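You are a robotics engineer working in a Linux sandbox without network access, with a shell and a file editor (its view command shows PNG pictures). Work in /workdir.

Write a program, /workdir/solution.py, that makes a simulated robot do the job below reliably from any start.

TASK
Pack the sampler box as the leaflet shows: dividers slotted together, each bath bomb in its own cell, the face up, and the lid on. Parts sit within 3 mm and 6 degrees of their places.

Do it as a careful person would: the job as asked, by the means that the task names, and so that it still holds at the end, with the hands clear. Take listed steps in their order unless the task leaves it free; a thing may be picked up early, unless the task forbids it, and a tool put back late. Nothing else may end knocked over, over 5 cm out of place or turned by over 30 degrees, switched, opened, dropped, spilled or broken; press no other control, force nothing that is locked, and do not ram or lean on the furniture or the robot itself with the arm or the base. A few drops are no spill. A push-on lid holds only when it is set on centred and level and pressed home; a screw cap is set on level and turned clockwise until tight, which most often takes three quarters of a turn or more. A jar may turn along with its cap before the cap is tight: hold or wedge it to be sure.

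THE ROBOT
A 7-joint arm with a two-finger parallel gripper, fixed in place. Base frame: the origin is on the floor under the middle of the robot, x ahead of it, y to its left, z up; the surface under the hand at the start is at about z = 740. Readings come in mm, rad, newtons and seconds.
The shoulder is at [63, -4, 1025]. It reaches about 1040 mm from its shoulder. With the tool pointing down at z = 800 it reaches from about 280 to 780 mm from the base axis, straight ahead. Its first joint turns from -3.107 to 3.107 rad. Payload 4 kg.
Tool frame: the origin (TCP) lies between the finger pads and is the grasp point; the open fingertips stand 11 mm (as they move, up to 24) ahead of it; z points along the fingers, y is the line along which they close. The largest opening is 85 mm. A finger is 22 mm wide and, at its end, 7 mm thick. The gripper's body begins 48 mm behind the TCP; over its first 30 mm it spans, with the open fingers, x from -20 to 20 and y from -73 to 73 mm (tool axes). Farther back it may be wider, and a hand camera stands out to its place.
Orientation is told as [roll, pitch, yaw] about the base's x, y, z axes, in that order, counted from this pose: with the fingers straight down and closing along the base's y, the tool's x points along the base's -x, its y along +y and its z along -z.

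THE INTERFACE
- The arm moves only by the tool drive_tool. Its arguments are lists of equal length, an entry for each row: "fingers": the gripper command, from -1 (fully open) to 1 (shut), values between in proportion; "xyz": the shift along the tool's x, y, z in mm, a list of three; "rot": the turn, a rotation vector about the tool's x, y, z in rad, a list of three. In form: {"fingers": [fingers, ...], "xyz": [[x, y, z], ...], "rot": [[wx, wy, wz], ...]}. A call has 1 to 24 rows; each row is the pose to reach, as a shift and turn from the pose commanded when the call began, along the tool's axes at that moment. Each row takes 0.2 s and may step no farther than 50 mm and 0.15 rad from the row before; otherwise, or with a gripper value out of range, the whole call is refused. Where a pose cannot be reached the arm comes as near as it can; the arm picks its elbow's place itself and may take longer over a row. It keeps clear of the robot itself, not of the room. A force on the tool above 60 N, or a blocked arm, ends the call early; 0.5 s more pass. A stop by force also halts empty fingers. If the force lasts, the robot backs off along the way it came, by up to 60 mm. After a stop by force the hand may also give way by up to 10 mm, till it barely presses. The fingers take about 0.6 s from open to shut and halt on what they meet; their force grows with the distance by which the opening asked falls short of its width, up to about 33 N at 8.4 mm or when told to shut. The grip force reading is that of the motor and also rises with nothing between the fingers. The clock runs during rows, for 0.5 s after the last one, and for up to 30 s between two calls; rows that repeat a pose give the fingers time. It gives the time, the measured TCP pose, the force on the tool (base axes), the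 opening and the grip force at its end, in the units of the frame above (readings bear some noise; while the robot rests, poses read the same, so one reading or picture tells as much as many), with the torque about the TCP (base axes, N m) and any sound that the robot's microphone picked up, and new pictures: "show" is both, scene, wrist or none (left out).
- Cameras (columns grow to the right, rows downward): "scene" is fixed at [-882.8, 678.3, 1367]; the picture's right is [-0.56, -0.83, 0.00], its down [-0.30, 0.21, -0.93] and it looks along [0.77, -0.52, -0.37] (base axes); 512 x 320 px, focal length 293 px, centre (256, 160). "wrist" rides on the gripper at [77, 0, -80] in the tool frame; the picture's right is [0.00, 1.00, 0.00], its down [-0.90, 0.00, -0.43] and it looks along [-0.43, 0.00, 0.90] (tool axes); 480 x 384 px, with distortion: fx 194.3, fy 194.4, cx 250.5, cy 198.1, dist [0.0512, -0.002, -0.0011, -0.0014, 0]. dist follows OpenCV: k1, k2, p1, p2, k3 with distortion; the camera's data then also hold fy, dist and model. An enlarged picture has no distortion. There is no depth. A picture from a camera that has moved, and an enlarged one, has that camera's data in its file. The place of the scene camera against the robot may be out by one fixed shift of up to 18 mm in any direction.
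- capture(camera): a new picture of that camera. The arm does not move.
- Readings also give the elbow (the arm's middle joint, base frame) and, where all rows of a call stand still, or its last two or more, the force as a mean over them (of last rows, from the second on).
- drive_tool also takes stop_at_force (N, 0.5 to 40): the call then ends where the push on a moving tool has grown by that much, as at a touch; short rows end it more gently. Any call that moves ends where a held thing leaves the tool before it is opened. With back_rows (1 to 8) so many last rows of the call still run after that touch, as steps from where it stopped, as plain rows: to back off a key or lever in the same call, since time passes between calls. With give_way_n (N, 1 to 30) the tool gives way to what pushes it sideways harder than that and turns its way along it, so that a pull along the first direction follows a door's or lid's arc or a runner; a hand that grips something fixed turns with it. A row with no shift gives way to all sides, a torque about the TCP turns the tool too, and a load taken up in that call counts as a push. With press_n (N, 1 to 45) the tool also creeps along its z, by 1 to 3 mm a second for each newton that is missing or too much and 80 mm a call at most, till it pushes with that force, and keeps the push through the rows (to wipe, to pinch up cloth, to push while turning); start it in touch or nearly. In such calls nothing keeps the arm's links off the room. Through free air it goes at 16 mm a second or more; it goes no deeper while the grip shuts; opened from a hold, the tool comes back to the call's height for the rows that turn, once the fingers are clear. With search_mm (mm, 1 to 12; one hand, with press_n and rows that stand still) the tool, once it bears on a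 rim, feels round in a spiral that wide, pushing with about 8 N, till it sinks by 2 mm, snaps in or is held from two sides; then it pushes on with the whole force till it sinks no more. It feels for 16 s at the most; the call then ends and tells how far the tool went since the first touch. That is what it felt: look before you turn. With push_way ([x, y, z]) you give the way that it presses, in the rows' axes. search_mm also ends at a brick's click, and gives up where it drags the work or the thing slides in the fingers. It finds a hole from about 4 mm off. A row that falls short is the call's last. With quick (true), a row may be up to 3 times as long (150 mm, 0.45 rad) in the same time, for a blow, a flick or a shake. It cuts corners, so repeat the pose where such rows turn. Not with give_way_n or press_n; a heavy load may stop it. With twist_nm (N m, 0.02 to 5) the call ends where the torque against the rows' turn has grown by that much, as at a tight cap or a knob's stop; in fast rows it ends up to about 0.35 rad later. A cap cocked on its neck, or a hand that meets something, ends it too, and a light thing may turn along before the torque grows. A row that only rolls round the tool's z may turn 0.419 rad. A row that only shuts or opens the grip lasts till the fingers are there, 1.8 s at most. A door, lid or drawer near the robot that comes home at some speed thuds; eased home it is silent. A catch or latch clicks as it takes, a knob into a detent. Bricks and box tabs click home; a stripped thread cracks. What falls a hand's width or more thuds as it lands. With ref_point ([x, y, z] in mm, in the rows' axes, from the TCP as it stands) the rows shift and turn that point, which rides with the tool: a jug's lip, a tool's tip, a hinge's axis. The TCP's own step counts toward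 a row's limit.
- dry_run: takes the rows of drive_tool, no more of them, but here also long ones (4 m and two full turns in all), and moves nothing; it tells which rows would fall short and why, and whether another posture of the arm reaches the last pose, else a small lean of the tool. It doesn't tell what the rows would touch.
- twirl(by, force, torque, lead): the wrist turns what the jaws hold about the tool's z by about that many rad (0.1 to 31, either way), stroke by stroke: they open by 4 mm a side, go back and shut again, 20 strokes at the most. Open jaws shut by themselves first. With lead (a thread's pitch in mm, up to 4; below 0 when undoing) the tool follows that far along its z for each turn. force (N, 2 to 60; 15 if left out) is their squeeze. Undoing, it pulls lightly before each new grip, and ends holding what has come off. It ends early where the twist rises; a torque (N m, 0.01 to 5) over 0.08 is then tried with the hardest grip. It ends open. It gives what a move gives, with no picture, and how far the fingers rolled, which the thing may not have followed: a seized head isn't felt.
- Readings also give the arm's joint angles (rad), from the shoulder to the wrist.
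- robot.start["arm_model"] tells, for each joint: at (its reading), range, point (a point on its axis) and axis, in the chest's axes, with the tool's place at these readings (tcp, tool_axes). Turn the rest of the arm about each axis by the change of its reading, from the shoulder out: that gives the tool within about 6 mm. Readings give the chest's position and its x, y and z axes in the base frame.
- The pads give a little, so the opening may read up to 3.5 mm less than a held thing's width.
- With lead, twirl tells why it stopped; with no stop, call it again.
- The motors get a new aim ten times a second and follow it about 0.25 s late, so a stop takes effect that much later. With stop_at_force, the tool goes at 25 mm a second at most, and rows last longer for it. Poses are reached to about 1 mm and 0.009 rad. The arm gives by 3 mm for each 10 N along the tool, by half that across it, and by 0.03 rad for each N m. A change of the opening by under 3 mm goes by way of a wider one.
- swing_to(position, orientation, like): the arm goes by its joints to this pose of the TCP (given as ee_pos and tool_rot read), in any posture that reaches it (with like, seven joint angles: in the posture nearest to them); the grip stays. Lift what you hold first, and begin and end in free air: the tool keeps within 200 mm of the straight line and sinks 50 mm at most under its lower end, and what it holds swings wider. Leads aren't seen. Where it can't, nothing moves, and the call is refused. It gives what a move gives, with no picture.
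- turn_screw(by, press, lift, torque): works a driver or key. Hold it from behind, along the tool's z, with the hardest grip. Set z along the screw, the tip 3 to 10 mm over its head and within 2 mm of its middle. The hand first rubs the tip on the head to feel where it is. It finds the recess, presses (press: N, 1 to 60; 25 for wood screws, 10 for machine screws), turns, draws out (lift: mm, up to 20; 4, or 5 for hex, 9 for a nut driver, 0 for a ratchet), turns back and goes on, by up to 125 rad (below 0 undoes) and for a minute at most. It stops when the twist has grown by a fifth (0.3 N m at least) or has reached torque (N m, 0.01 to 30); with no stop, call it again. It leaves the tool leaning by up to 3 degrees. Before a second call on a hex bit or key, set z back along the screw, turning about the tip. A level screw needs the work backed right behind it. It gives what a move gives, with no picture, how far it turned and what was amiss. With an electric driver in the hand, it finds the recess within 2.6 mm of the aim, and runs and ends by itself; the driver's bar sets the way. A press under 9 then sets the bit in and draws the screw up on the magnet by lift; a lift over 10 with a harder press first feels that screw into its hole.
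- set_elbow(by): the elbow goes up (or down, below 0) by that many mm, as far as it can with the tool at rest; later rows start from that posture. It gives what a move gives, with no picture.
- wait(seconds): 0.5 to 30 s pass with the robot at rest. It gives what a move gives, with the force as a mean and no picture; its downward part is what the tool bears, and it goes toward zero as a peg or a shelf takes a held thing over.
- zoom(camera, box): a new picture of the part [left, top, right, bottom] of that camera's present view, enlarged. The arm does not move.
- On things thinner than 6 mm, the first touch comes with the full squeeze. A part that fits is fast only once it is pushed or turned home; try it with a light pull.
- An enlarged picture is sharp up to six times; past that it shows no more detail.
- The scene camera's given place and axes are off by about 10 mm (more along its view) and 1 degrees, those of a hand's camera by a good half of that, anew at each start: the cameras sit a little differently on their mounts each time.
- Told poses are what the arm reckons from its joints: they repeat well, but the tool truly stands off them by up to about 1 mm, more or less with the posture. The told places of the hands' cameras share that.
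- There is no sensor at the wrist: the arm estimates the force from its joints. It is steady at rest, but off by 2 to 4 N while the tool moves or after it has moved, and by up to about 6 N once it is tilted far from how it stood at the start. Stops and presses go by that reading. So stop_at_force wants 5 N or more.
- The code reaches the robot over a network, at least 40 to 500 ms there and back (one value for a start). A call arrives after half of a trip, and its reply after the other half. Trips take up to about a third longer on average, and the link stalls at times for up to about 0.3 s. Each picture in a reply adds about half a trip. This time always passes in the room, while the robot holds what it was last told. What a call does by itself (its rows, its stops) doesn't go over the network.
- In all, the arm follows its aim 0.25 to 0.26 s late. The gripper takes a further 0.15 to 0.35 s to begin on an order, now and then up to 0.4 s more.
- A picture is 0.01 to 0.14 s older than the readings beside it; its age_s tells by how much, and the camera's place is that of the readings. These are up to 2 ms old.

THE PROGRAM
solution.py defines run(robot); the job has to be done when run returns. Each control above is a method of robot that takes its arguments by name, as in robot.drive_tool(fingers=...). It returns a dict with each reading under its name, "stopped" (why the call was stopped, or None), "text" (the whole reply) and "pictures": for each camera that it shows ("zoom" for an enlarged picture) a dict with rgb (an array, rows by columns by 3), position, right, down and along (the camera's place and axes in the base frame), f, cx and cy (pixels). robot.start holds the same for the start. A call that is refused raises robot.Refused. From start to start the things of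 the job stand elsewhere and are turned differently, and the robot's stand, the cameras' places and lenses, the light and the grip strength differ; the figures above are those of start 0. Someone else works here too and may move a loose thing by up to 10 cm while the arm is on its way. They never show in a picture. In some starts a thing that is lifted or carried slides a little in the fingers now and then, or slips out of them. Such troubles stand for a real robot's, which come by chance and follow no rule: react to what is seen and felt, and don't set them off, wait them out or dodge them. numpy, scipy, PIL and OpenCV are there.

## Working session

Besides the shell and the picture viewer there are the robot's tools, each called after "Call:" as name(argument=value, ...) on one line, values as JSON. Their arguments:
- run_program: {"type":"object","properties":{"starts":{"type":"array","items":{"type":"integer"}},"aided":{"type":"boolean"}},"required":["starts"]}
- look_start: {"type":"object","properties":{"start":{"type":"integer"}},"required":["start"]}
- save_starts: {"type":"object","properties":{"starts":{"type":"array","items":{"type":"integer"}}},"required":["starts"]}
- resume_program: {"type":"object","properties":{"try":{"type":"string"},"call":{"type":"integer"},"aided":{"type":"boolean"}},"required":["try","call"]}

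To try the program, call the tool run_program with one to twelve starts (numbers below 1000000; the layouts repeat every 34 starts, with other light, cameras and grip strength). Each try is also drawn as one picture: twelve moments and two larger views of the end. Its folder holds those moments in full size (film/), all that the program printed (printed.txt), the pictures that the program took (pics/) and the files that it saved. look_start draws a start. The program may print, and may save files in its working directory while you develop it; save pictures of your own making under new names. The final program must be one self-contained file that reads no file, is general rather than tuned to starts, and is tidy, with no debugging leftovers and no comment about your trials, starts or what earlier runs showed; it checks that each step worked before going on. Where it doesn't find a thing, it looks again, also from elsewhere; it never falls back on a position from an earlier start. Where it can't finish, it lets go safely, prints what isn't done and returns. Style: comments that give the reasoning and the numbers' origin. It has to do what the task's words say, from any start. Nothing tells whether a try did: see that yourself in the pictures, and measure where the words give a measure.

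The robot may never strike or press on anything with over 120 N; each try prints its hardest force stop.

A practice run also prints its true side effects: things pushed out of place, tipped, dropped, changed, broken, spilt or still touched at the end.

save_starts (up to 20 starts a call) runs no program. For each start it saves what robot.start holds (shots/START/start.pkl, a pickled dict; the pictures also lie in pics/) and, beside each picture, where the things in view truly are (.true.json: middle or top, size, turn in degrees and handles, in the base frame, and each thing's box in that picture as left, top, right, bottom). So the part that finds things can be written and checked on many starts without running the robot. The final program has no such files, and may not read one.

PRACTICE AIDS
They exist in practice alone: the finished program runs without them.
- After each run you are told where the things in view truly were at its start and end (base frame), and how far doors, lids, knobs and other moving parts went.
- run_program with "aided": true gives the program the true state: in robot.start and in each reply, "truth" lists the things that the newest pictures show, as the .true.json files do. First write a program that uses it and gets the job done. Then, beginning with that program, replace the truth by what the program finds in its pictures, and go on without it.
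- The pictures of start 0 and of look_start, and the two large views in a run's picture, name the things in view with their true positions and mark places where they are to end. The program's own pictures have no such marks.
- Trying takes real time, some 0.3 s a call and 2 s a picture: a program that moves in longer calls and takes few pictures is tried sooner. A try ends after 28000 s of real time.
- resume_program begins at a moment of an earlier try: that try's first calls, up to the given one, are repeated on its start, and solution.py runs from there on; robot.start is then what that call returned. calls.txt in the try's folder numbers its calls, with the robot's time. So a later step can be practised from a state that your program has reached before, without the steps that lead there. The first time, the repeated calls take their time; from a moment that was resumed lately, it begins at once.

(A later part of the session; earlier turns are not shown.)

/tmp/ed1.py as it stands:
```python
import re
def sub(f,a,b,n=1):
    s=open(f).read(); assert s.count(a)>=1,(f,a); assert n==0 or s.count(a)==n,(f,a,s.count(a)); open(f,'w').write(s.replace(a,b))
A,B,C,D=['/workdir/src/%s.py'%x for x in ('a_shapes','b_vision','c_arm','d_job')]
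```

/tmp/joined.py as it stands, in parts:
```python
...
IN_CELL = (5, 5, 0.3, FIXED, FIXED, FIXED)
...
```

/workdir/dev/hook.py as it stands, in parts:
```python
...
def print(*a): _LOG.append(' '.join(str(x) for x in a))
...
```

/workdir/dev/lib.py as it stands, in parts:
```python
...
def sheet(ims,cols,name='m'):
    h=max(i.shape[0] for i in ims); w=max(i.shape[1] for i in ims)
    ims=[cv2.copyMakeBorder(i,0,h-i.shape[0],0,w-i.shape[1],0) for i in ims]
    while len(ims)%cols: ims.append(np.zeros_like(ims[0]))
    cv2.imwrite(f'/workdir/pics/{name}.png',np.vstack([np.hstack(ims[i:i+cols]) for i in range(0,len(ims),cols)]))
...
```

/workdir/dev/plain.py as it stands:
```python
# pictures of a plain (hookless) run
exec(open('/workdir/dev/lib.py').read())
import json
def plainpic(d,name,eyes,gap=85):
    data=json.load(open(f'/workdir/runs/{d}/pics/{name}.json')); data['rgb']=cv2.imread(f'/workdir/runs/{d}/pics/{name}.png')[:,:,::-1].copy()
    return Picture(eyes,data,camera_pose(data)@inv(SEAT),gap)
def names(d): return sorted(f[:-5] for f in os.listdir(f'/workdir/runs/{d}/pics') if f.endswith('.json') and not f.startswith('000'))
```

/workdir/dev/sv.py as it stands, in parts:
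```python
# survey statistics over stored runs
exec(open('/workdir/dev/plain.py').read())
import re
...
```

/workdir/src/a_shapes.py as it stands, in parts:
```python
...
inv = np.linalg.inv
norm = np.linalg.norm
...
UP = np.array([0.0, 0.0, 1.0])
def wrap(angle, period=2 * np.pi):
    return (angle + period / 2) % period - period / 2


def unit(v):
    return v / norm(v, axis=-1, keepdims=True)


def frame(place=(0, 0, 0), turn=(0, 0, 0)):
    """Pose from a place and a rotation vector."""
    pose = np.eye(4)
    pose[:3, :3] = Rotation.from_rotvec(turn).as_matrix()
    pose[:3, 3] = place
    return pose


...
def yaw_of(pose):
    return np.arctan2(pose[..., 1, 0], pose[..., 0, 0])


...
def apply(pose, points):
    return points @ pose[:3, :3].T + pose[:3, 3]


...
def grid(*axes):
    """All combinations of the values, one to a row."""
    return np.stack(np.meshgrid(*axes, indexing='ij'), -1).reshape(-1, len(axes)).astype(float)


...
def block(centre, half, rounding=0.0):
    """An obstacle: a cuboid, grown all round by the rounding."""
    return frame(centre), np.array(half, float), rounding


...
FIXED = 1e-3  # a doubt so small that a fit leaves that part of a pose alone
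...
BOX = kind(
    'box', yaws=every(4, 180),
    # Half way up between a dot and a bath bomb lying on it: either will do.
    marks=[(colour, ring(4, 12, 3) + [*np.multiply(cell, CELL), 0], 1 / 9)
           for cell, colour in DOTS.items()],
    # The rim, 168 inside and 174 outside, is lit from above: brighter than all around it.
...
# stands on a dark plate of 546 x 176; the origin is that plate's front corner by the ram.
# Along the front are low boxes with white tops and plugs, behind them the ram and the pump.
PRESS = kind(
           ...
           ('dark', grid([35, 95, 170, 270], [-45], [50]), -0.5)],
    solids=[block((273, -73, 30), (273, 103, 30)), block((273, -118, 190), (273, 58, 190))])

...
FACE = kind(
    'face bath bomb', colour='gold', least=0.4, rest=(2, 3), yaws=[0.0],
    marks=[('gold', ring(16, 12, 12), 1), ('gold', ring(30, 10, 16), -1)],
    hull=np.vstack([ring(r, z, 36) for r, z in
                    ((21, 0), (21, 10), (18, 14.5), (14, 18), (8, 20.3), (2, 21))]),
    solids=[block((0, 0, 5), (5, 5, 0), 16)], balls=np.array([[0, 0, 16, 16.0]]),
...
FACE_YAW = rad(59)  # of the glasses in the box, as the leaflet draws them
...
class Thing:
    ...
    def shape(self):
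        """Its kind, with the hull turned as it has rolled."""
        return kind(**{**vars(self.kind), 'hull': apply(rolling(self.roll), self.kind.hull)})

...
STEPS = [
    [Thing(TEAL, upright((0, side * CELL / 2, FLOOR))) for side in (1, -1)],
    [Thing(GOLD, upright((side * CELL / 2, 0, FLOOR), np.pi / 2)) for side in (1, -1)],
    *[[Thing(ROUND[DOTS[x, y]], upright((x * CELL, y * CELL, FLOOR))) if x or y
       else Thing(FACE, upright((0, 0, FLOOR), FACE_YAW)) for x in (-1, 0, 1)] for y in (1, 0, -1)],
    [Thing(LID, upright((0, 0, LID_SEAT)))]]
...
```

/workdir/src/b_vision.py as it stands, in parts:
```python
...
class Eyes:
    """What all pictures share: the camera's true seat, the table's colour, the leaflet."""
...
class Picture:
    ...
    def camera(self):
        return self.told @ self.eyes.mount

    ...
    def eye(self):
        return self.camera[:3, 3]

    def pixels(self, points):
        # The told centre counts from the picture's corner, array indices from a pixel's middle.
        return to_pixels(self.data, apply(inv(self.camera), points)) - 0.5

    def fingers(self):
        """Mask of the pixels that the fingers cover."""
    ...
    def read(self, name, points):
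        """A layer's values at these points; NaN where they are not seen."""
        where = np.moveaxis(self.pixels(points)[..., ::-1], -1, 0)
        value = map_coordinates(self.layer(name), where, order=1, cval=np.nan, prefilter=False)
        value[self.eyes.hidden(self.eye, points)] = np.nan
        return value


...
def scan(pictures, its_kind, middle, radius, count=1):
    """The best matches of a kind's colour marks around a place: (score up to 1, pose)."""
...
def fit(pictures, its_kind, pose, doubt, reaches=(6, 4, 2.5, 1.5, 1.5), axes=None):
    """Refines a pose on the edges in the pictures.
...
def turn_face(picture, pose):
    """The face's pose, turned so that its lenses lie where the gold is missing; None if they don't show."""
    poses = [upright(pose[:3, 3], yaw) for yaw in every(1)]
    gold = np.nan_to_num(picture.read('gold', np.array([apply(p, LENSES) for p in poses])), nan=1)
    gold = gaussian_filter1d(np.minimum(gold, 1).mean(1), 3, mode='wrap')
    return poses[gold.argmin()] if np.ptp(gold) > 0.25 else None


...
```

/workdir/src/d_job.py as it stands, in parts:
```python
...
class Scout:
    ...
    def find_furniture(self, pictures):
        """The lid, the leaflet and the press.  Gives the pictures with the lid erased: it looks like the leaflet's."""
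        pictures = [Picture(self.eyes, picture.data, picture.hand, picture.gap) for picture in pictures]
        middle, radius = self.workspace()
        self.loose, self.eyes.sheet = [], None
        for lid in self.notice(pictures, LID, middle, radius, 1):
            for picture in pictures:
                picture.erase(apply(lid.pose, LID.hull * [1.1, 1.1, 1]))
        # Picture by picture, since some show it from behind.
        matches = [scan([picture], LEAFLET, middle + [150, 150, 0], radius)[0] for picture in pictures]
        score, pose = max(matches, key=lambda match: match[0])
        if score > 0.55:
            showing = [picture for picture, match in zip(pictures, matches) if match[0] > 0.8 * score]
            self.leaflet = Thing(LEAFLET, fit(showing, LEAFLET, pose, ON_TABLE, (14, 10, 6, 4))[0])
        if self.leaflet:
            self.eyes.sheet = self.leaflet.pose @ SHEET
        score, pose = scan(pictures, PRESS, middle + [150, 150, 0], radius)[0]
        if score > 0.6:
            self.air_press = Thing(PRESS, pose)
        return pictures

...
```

```bash
cd /workdir; cat > /tmp/e2.py <<'E'
exec(open('/tmp/ed1.py').read())
sub(A,"""    solids=[block((273, -73, 30), (273, 103, 30)), block((273, -118, 190), (273, 58, 190))])""",
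"""    solids=[block((287, 12, 18), (259, 18, 18)), block((277, -33, 28), (269, 27, 28)),
            block((273, -118, 190), (273, 58, 190))])""")
sub(A,"# Along the front are low boxes with white tops and plugs, behind them the ram and the pump.","# From front to back come plugs, low boxes with white tops, and the tall ram and pump.")
sub(D,"        if score > 0.6:\n            self.air_press","        if score > 0.7:  # other dark corners make up to 0.6\n            self.air_press")
E
python3 /tmp/e2.py; tail -75 runs/049_start79/calls.txt | cut -c1-150 | head -50; ls runs/049_start79/pics | tail -40 | tr '\n' ' '; ls runs/049_start79/pics | wc -l; cat dev/tc.py
```

```text
280 613.5 s zoom
281 620.1 s drive_tool
282 620.5 s zoom
283 621.3 s zoom
284 626.1 s drive_tool
285 626.6 s zoom
286 629.4 s drive_tool
287 632.1 s drive_tool
288 633.7 s drive_tool
289 638.3 s drive_tool
290 638.8 s capture
291 640.6 s drive_tool
292 645.2 s drive_tool
293 647.3 s drive_tool
294 649.1 s drive_tool
295 651.3 s drive_tool
296 654.1 s drive_tool
297 654.6 s zoom
298 655.3 s zoom
299 656.0 s zoom
300 661.5 s drive_tool
301 662.0 s zoom
302 662.7 s zoom
303 667.0 s drive_tool
304 667.4 s zoom
305 670.7 s drive_tool
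306 673.0 s drive_tool
307 674.6 s drive_tool
308 680.2 s drive_tool
309 681.8 s set_elbow
310 682.3 s capture
311 684.2 s drive_tool
312 688.5 s drive_tool
313 690.9 s drive_tool
314 692.7 s drive_tool
315 694.9 s drive_tool
316 697.7 s drive_tool
317 698.2 s zoom
318 699.0 s zoom
319 699.7 s zoom
320 702.7 s drive_tool
321 703.2 s zoom
322 704.0 s zoom
323 704.7 s zoom
324 705.9 s zoom
325 706.6 s zoom
326 708.1 s zoom
327 708.9 s zoom
328 710.2 s zoom
329 711.0 s zoom
370_zoom.json 370_zoom.png 371_zoom.json 371_zoom.png 372_zoom.json 372_zoom.png 373_zoom.json 373_zoom.png 374_zoom.json 374_zoom.png 375_zoom.json 375_zoom.png 376_zoom.json 376_zoom.png 377_zoom.json 377_zoom.png 378_zoom.json 378_zoom.png 379_zoom.json 379_zoom.png 380_zoom.json 380_zoom.png 381_zoom.json 381_zoom.png 383_zoom.json 383_zoom.png 384_zoom.json 384_zoom.png 385_zoom.json 385_zoom.png 386_zoom.json 386_zoom.png 388_zoom.json 388_zoom.png 390_zoom.json 390_zoom.png 395_wrist.json 395_wrist.png 403_zoom.json 403_zoom.png 256
# true errors of the contents just before the lid (aided runs)
import pickle,glob,sys,numpy as np
for d in sorted(glob.glob('/workdir/runs/%s_*'%sys.argv[1])):
    try: L=pickle.load(open(d+'/log.pkl','rb'))
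    except Exception: continue
    best=None
    for n,kw,r in L:
        T=r.get('truth') or []
        if not r.get('pictures'): continue
        b=[t for t in T if t['name']=='sampler box']
        if not b: continue
        b=b[0]; a=np.radians(b['yaw']); R=np.array([[np.cos(a),np.sin(a)],[-np.sin(a),np.cos(a)]])
        ins=[(t,R@(np.array(t['centre'][:2])-b['centre'][:2])) for t in T if ('bomb' in t['name'] and 'pan' not in t['name']) or t['name']=='card divider']
        ins=[(t,p) for t,p in ins if abs(p).max()<84]
        if len(ins)>=13: best=(b,ins)
    if not best: print(d[-14:],'-'); continue
    b,ins=best; o=[];dv=[];tl=[]
    for t,p in ins:
        if 'divider' in t['name']:
            k=abs(p).argmax(); q=p.copy(); q[k]-=np.sign(p[k])*28.33; dv.append('%.1f/%d'%(np.linalg.norm(q),t['centre'][2]))
        else:
            o.append(np.linalg.norm(p-np.round(p/56.65)*56.65)); tl.append(t.get('tilt',0))
            if 'face' in t['name']: fy=(t['yaw']-b['yaw'])%180
    print(d[-11:],'bombs',' '.join('%.1f'%x for x in sorted(o)[-4:]),'tilt',max(tl),'face yaw',fy,'div',' '.join(dv))
```

```bash
cd /workdir; cat > dev/fin.py <<'E'
# contents just before the lid, from the pictures of plain runs (nominal camera seat)
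exec(open('/workdir/dev/plain.py').read())
ims=[]
for d in sorted(os.path.basename(x) for a in sys.argv[1:] for x in glob.glob(f'/workdir/runs/{a}*')):
    N=[n for n in names(d) if 'zoom' in n]; k=[int(n[:-5]) for n in N]; N=[n for _,n in sorted(zip(k,N))]; k=sorted(k)
    runs=[i for i in range(len(k)-9) if k[i+9]-k[i]==9 and (i==0 or k[i]-k[i-1]>1)]
    if not runs: print(d,'none'); continue
    eyes=Eyes(); p=plainpic(d,N[runs[-1]],eyes,30)
    P0=plainpic(d,names(d)[2],eyes); eyes.neutral=np.median(P0.chroma[(P0.light>0.85)&~P0.fingers()],0)
    ray=p.camera[:3,:3]@unit(np.array([(p.light.shape[1]/2-p.data['cx'])/p.data['f'],(p.light.shape[0]/2-p.data['cy'])/p.data['f'],1]))
    mid=p.eye+ray*(760-p.eye[2])/ray[2]; mid[2]=740
    s,pose=scan([p],BOX,mid,60)[0]
    pose,sh=max((fit([p],BOX,pose@frame(t,r*UP),(10,10,8,FIXED,FIXED,.1),(6,4,2.5,1.5,1.5)) for t in grid([0,-5,5],[0,-5,5],[0]) for r in (0,-.04,.04)),key=lambda r:r[1])
    errs=[];things=[]
    for spot in sum(STEPS[2:5],[]):
        q,share=fit([p],spot.kind,pose@spot.pose,IN_CELL,(8,6,4,2.5,1.5))
        errs.append(norm((inv(pose@spot.pose)@q)[:2,3]) if share>.3 else np.nan)
        if spot.kind is FACE:
            f=turn_face(p,q); fy=np.degrees(wrap(yaw_of(f)-yaw_of(pose)-FACE_YAW,np.pi)) if f is not None else np.nan
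    print(d,'rim %.2f'%sh,np.round(errs,1),'face turn %.0f'%fy)
    u,v=np.meshgrid(np.arange(-100,100,.56),np.arange(100,-100,-.56))
    px=p.pixels(apply(pose,np.dstack([u,v,np.full(u.shape,21.)]))).astype(np.float32)
    im=cv2.remap(p.data['rgb'][:,:,::-1],px[...,0],px[...,1],cv2.INTER_CUBIC)
    cv2.putText(im,d[4:],(4,14),0,.5,(0,0,255),1); ims.append(im)
sheet(ims,4)
E
python3 dev/fin.py 049
```

```text
049_start79 rim 1.00 [0.6 1.4 3.  0.7 2.  0.8 0.7 0.3 0.6] face turn 3
049_start80 rim 1.00 [2.1 1.2 0.8 0.4 1.3 0.9 1.2 0.9 1.2] face turn -2
049_start81 rim 1.00 [1.6 2.2 1.8 1.6 1.2 1.4 0.6 1.4 0.6] face turn 2
049_start82 rim 1.00 [1.2 1.4 1.  1.8 1.1 1.6 0.9 1.4 0.2] face turn 1
049_start83 rim 1.00 [2.  0.3 1.5 2.1 2.8 2.8 1.5 0.6 1.1] face turn 1
049_start84 rim 0.00 [nan nan nan nan 1.4 nan nan nan nan] face turn 33
049_start85 rim 0.98 [1.9 1.  1.6 0.4 1.4 1.6 1.3 1.1 0.7] face turn 3
049_start86 rim 1.00 [0.8 1.4 0.7 1.6 1.5 1.  0.6 0.8 0.6] face turn 3
049_start87 rim 0.99 [0.1 1.  1.8 0.7 1.7 1.1 1.5 1.1 0.3] face turn 2
049_start88 rim 0.00 [nan nan nan nan nan nan 8.8 nan nan] face turn -26
049_start89 rim 0.99 [0.4 2.2 1.4 0.8 1.9 1.  1.  0.5 1. ] face turn -2
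049_start90 rim 0.99 [1.2 1.2 1.  0.7 0.4 0.6 0.8 0.8 1. ] face turn 5
```

View /workdir/pics/m.png

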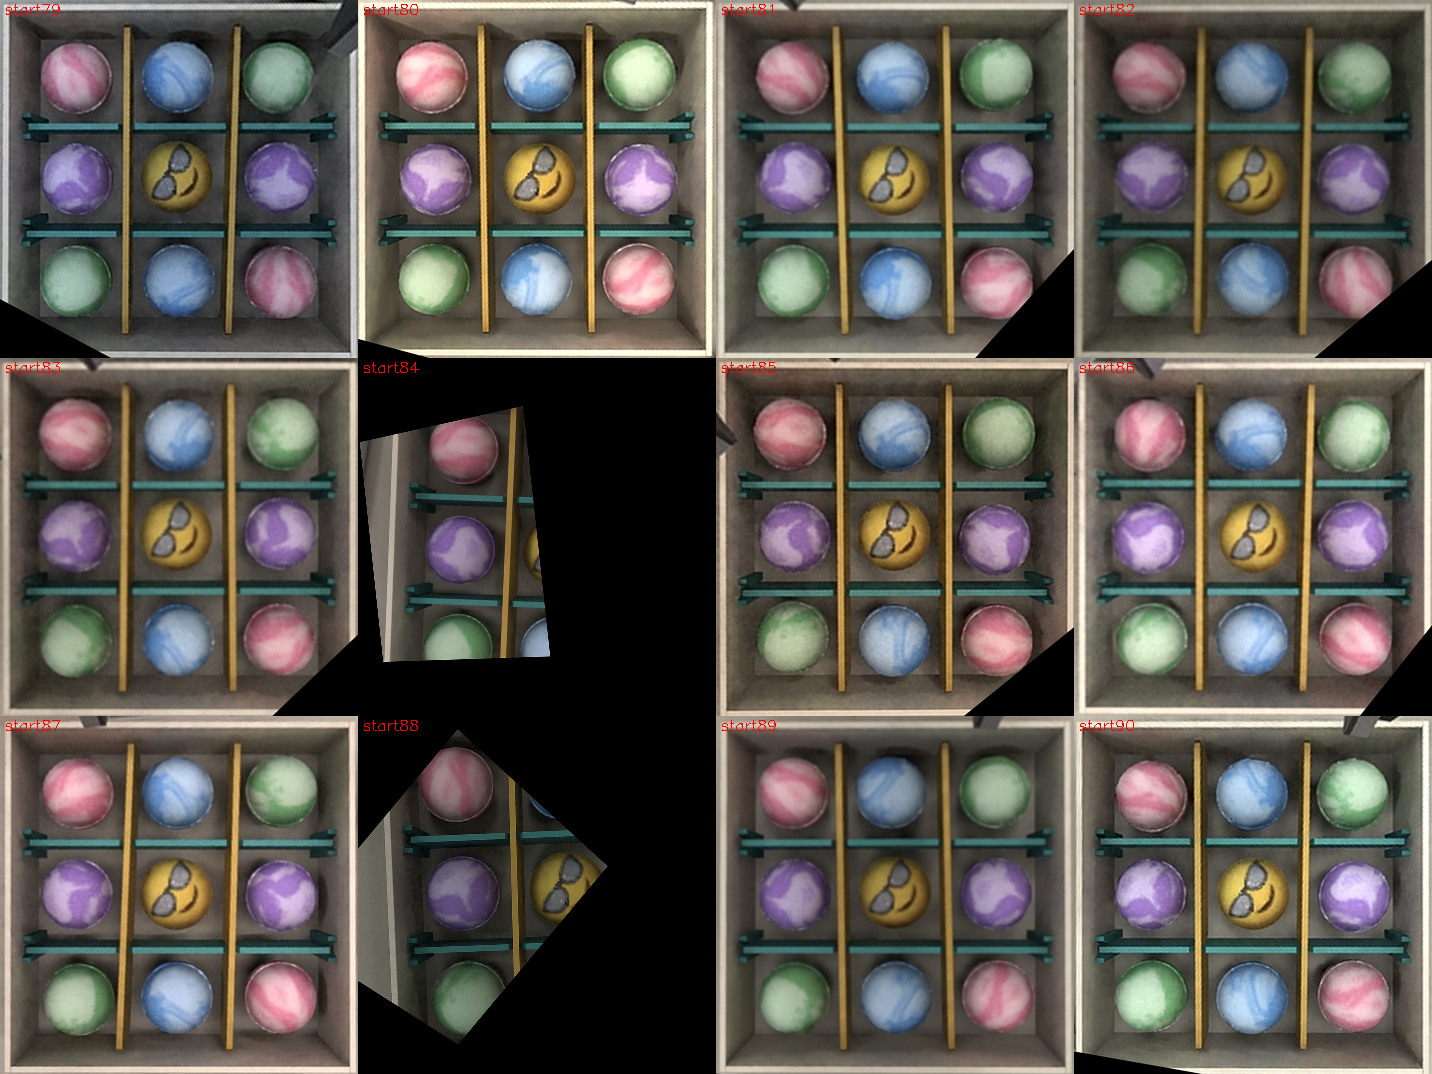

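```bash
cd /workdir; cat > dev/probe.py <<'E'
import numpy as np
def run(robot):
    T=robot.capture(camera='wrist')['truth']
    b=[t for t in T if t['name']=='sampler box'][0]; a=np.radians(b['yaw']); R=np.array([[np.cos(a),np.sin(a)],[-np.sin(a),np.cos(a)]])
    print(b)
    for t in T:
        if 'centre' in t and ('mini' in t['name'] or 'card' in t['name']):
            p=R@(np.array(t['centre'][:2])-b['centre'][:2])
            if abs(p).max()<84: print(t['name'],p.round(1),(p-np.round(p/28.325)*28.325).round(1),t['centre'][2],t['yaw']-b['yaw'],t['tilt'])
E
cp dev/probe.py solution.py; for s in 79 83 84 88; do echo $s; tail -48 runs/049_start$s/calls.txt | awk '{printf "%s:%s ",$1,substr($4,1,1)}'; echo; done
```

```text
79
307:d 308:d 309:s 310:c 311:d 312:d 313:d 314:d 315:d 316:d 317:z 318:z 319:z 320:d 321:z 322:z 323:z 324:z 325:z 326:z 327:z 328:z 329:z 330:z 331:z 332:z 333:z 334:z 335:z 336:z 337:z 338:z 339:d 340:z 341:d 342:z 343:d 344:d 345:d 346:d 347:c 348:d 349:d 350:d 351:d 352:d 353:d 354:z 
83
425:d 426:s 427:c 428:d 429:d 430:d 431:d 432:d 433:d 434:s 435:z 436:z 437:z 438:d 439:z 440:z 441:z 442:z 443:z 444:z 445:z 446:z 447:z 448:z 449:z 450:z 451:z 452:z 453:z 454:z 455:z 456:z 457:d 458:z 459:d 460:z 461:d 462:d 463:d 464:d 465:c 466:d 467:d 468:d 469:d 470:d 471:d 472:z 
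84
290:z 291:z 292:z 293:d 294:d 295:d 296:d 297:d 298:d 299:d 300:z 301:z 302:z 303:d 304:z 305:z 306:z 307:z 308:z 309:z 310:z 311:z 312:z 313:z 314:z 315:z 316:z 317:z 318:z 319:z 320:z 321:z 322:d 323:z 324:d 325:z 326:d 327:d 328:d 329:d 330:c 331:d 332:d 333:d 334:d 335:d 336:d 337:z 
88
300:d 301:d 302:c 303:d 304:d 305:d 306:d 307:d 308:d 309:d 310:z 311:z 312:z 313:d 314:z 315:z 316:z 317:z 318:z 319:z 320:z 321:z 322:z 323:z 324:z 325:z 326:z 327:z 328:z 329:z 330:z 331:z 332:d 333:z 334:d 335:z 336:d 337:d 338:d 339:d 340:c 341:d 342:d 343:d 344:d 345:d 346:d 347:z 
```

Call:
resume_program(try="049_start79", call=330, aided=true)

```text
start 79: the program ran to its end; ended at 714 s after 1 calls; force stops 0; side effects: none; picture: runs/052_start79/film.png
truly, at the start (base frame, mm): sampler box middle [575.0, 413.0, 763.0], turned 58.0 degrees; card divider middle [686.0, 99.0, 758.0], turned -45.0 degrees; card divider middle [709.0, 122.0, 758.0], turned -45.0 degrees; card divider middle [733.0, 146.0, 758.0], turned -45.0 degrees; mini bath bomb middle [398.0, 620.0, 762.0], turned 119.0 degrees; mini bath bomb middle [354.0, 532.0, 762.0], turned -95.0 degrees; mini bath bomb middle [438.0, 774.0, 758.0], turned -172.0 degrees; mini bath bomb middle [426.0, 347.0, 758.0], turned 7.0 degrees; mini face bath bomb middle [219.0, 678.0, 751.0], turned 63.0 degrees; mini bath bomb middle [435.0, 253.0, 758.0], turned -86.0 degrees; mini bath bomb middle [386.0, 460.0, 762.0], turned 113.0 degrees; mini bath bomb middle [333.0, 659.0, 762.0], turned -150.0 degrees; sampler lid middle [820.0, 233.0, 765.0], turned -45.0 degrees; bath bomb pan middle [360.0, 554.0, 745.0], turned -46.0 degrees
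truly, at the end (base frame, mm): sampler box middle [576.0, 414.0, 763.0], turned 58.0 degrees; card divider middle [552.0, 429.0, 758.0], turned 58.0 degrees; card divider middle [600.0, 398.0, 758.0], turned 58.0 degrees; card divider middle [591.0, 438.0, 758.0], turned -34.0 degrees; card divider middle [561.0, 389.0, 758.0], turned -33.0 degrees; mini bath bomb middle [498.0, 395.0, 762.0], turned 167.0 degrees; mini bath bomb middle [623.0, 384.0, 762.0], turned 160.0 degrees; mini bath bomb middle [593.0, 335.0, 762.0], turned 52.0 degrees; mini bath bomb middle [545.0, 365.0, 762.0], turned 21.0 degrees; mini face bath bomb middle [574.0, 413.0, 755.0], turned 0.0 degrees; mini bath bomb middle [605.0, 461.0, 762.0], turned 140.0 degrees; mini bath bomb middle [557.0, 490.0, 762.0], turned -165.0 degrees; mini bath bomb middle [527.0, 443.0, 762.0], turned 87.0 degrees; mini bath bomb middle [654.0, 431.0, 762.0], turned 149.0 degrees; sampler lid middle [819.0, 232.0, 765.0], turned -45.0 degrees; bath bomb pan middle [360.0, 554.0, 745.0], turned -46.0 degrees
{'name': 'sampler box', 'centre': [576.0, 414.0, 763.0], 'size': [174.0, 174.0, 46.0], 'yaw': 58.0, 'tilt': 0, 'foot_top_z': [740.0, 786.0]}
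card divider [ 0.  28.3] [ 0. -0.] 758.0 0.0 0
card divider [ -0.9 -28.8] [-0.9 -0.5] 758.0 0.0 0
card divider [28.3 -0. ] [-0. -0.] 758.0 -92.0 0
card divider [-29.1  -0.5] [-0.8 -0.5] 758.0 -91.0 2
mini bath bomb [-57.4  56.1] [-0.8 -0.6] 762.0 109.0 0
mini bath bomb [ -0.5 -55.8] [-0.5  0.9] 762.0 102.0 0
mini bath bomb [-58.  -56.3] [-1.3  0.4] 762.0 -6.0 0
mini bath bomb [-58.    0.3] [-1.3  0.3] 762.0 -37.0 0
mini face bath bomb [-1.9  1.2] [-1.9  1.2] 755.0 -58.0 0
mini bath bomb [55.2  0.3] [-1.4  0.3] 762.0 82.0 0
mini bath bomb [54.4 56.4] [-2.3 -0.3] 762.0 -223.0 0
mini bath bomb [-1.4 56.9] [-1.4  0.3] 762.0 29.0 0
mini bath bomb [ 55.8 -57.1] [-0.9 -0.5] 762.0 91.0 0
```

Call:
resume_program(try="049_start83", call=448, aided=true)

```text
start 83: the program ran to its end; ended at 883 s after 1 calls; force stops 0; side effects: none; picture: runs/053_start83/film.png
truly, at the start (base frame, mm): sampler box middle [548.0, 265.0, 763.0], turned 45.0 degrees; card divider middle [679.0, -92.0, 758.0], turned -42.0 degrees; card divider middle [701.0, -67.0, 758.0], turned -42.0 degrees; card divider middle [723.0, -42.0, 758.0], turned -42.0 degrees; card divider middle [745.0, -18.0, 758.0], turned -42.0 degrees; mini bath bomb middle [432.0, 138.0, 758.0], turned -41.0 degrees; mini bath bomb middle [198.0, 448.0, 759.0], turned -65.0 degrees; mini bath bomb middle [364.0, 431.0, 762.0], turned 6.0 degrees; mini bath bomb middle [392.0, 193.0, 758.0], turned -29.0 degrees; mini face bath bomb middle [494.0, 622.0, 751.0], turned 22.0 degrees; mini bath bomb middle [392.0, 529.0, 762.0], turned -110.0 degrees; mini bath bomb middle [226.0, 328.0, 759.0], turned -128.0 degrees; mini bath bomb middle [235.0, 543.0, 758.0], turned -172.0 degrees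; mini bath bomb middle [486.0, 411.0, 762.0], turned 120.0 degrees; sampler lid middle [826.0, 74.0, 765.0], turned -42.0 degrees; bath bomb pan middle [367.0, 416.0, 745.0], turned -45.0 degrees
truly, at the end (base frame, mm): sampler box middle [548.0, 262.0, 763.0], turned 47.0 degrees; card divider middle [527.0, 281.0, 758.0], turned 47.0 degrees; card divider middle [568.0, 242.0, 758.0], turned 47.0 degrees; card divider middle [567.0, 282.0, 758.0], turned -43.0 degrees; card divider middle [528.0, 241.0, 758.0], turned -44.0 degrees; mini bath bomb middle [467.0, 259.0, 762.0], turned -144.0 degrees; mini bath bomb middle [507.0, 300.0, 762.0], turned -179.0 degrees; mini bath bomb middle [545.0, 343.0, 762.0], turned 37.0 degrees; mini bath bomb middle [508.0, 221.0, 762.0], turned -14.0 degrees; mini face bath bomb middle [546.0, 262.0, 755.0], turned -12.0 degrees; mini bath bomb middle [585.0, 304.0, 762.0], turned -97.0 degrees; mini bath bomb middle [551.0, 181.0, 762.0], turned 171.0 degrees; mini bath bomb middle [589.0, 223.0, 762.0], turned 66.0 degrees; mini bath bomb middle [627.0, 264.0, 762.0], turned 78.0 degrees; sampler lid middle [826.0, 74.0, 765.0], turned -42.0 degrees; bath bomb pan middle [367.0, 416.0, 745.0], turned -45.0 degrees
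{'name': 'sampler box', 'centre': [548.0, 262.0, 763.0], 'size': [174.0, 174.0, 46.0], 'yaw': 47.0, 'tilt': 0, 'foot_top_z': [740.0, 786.0]}
card divider [-0.4 28.3] [-0.4 -0. ] 758.0 0.0 0
card divider [ -1.  -28.3] [-1.   0.1] 758.0 0.0 0
card divider [27.6 -0.3] [-0.7 -0.3] 758.0 -90.0 1
card divider [-29.    0.3] [-0.7  0.3] 758.0 -91.0 2
mini bath bomb [-57.4  57.2] [-0.8  0.5] 762.0 -191.0 0
mini bath bomb [-0.2 55.9] [-0.2 -0.7] 762.0 -226.0 0
mini bath bomb [57.2 57.4] [0.5 0.8] 762.0 -10.0 0
mini bath bomb [-57.3   1.3] [-0.6  1.3] 762.0 -61.0 0
mini face bath bomb [-1.4  1.5] [-1.4  1.5] 755.0 -59.0 0
mini bath bomb [56.   1.6] [-0.7  1.6] 762.0 -144.0 0
mini bath bomb [-57.2 -57.4] [-0.5 -0.8] 762.0 124.0 0
mini bath bomb [ -0.6 -56.6] [-0.6  0.1] 762.0 19.0 0
mini bath bomb [ 55.3 -56.4] [-1.3  0.2] 762.0 31.0 0
```

```bash
cd /workdir; cat src/[a-e]_*.py > solution.py; cp solution.py plain_054.py; python3 -c "import solution"; python3 -m pyflakes solution.py 2>&1 | head; awk 'length>120' solution.py | wc -l; diff plain_049.py solution.py
```

```text
python3.13: No module named pyflakes
0
238a239,250
> # The air press is no part of the job, but its ram and plugs have the bath bombs' colours.  It
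> # stands on a dark plate of 546 x 176; the origin is that plate's front corner by the ram.
> # From front to back come plugs, low boxes with white tops, and the tall ram and pump.
> PRESS = kind(
>     'air press', yaws=every(3),
>     marks=[('dark', np.vstack([grid([8], [-10, -50, -90, -130], [6]), grid([135, 300], [-12], [6]),
>                                grid([180, 230, 280], [-120, -160], [6])]), 1),
>            ('dark', np.vstack([grid([-15], [-10, -50, -90, -130], [0]), grid([15, 135, 300], [15], [0])]), -1),
>            ('dark', grid([35, 95, 170, 270], [-45], [50]), -0.5)],
>     solids=[block((287, 12, 18), (259, 18, 18)), block((277, -33, 28), (269, 27, 28)),
>             block((273, -118, 190), (273, 58, 190))])
> 
488c500
<         """Brightness, or how much of a colour each pixel has (1 is usual); NaN on the fingers."""
---
>         """Brightness, darkness, or how much of a colour each pixel has (1 is usual); NaN on the fingers."""
491a504,505
>             elif name == 'dark':  # the press's plate has 0.3 to 0.4 of the table's brightness
>                 value = np.clip((0.65 - self.light) / 0.2, 0, 1)
1009c1023
<         self.box = self.leaflet = None
---
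>         self.box = self.leaflet = self.air_press = None
1020c1034
<         things = [self.leaflet, self.box, *self.loose]
---
>         things = [self.leaflet, self.air_press, self.box, *self.loose]
1095c1109
<         """The lid, and then the leaflet.  Gives the pictures with the lid erased: it looks like the leaflet's."""
---
>         """The lid, the leaflet and the press.  Gives the pictures with the lid erased: it looks like the leaflet's."""
1109a1124,1126
>         score, pose = scan(pictures, PRESS, middle + [150, 150, 0], radius)[0]
>         if score > 0.7:  # other dark corners make up to 0.6
>             self.air_press = Thing(PRESS, pose)
1115c1132
<             self.notice(pictures, its_kind, middle, radius, 4)
---
>             self.notice(pictures, its_kind, middle, radius, 7)
1129c1146
<             if score < its_kind.least:
---
>             if score < its_kind.least or self.at_press(pose):
1247a1265,1269
> 
>     def at_press(self, pose):
>         """Whether a pose lies on the press, its plugs included, or behind it."""
>         x, y = (inv(self.air_press.pose) @ pose)[:2, 3] if self.air_press else (-np.inf, 0)
>         return x > -10 and y < 40
```

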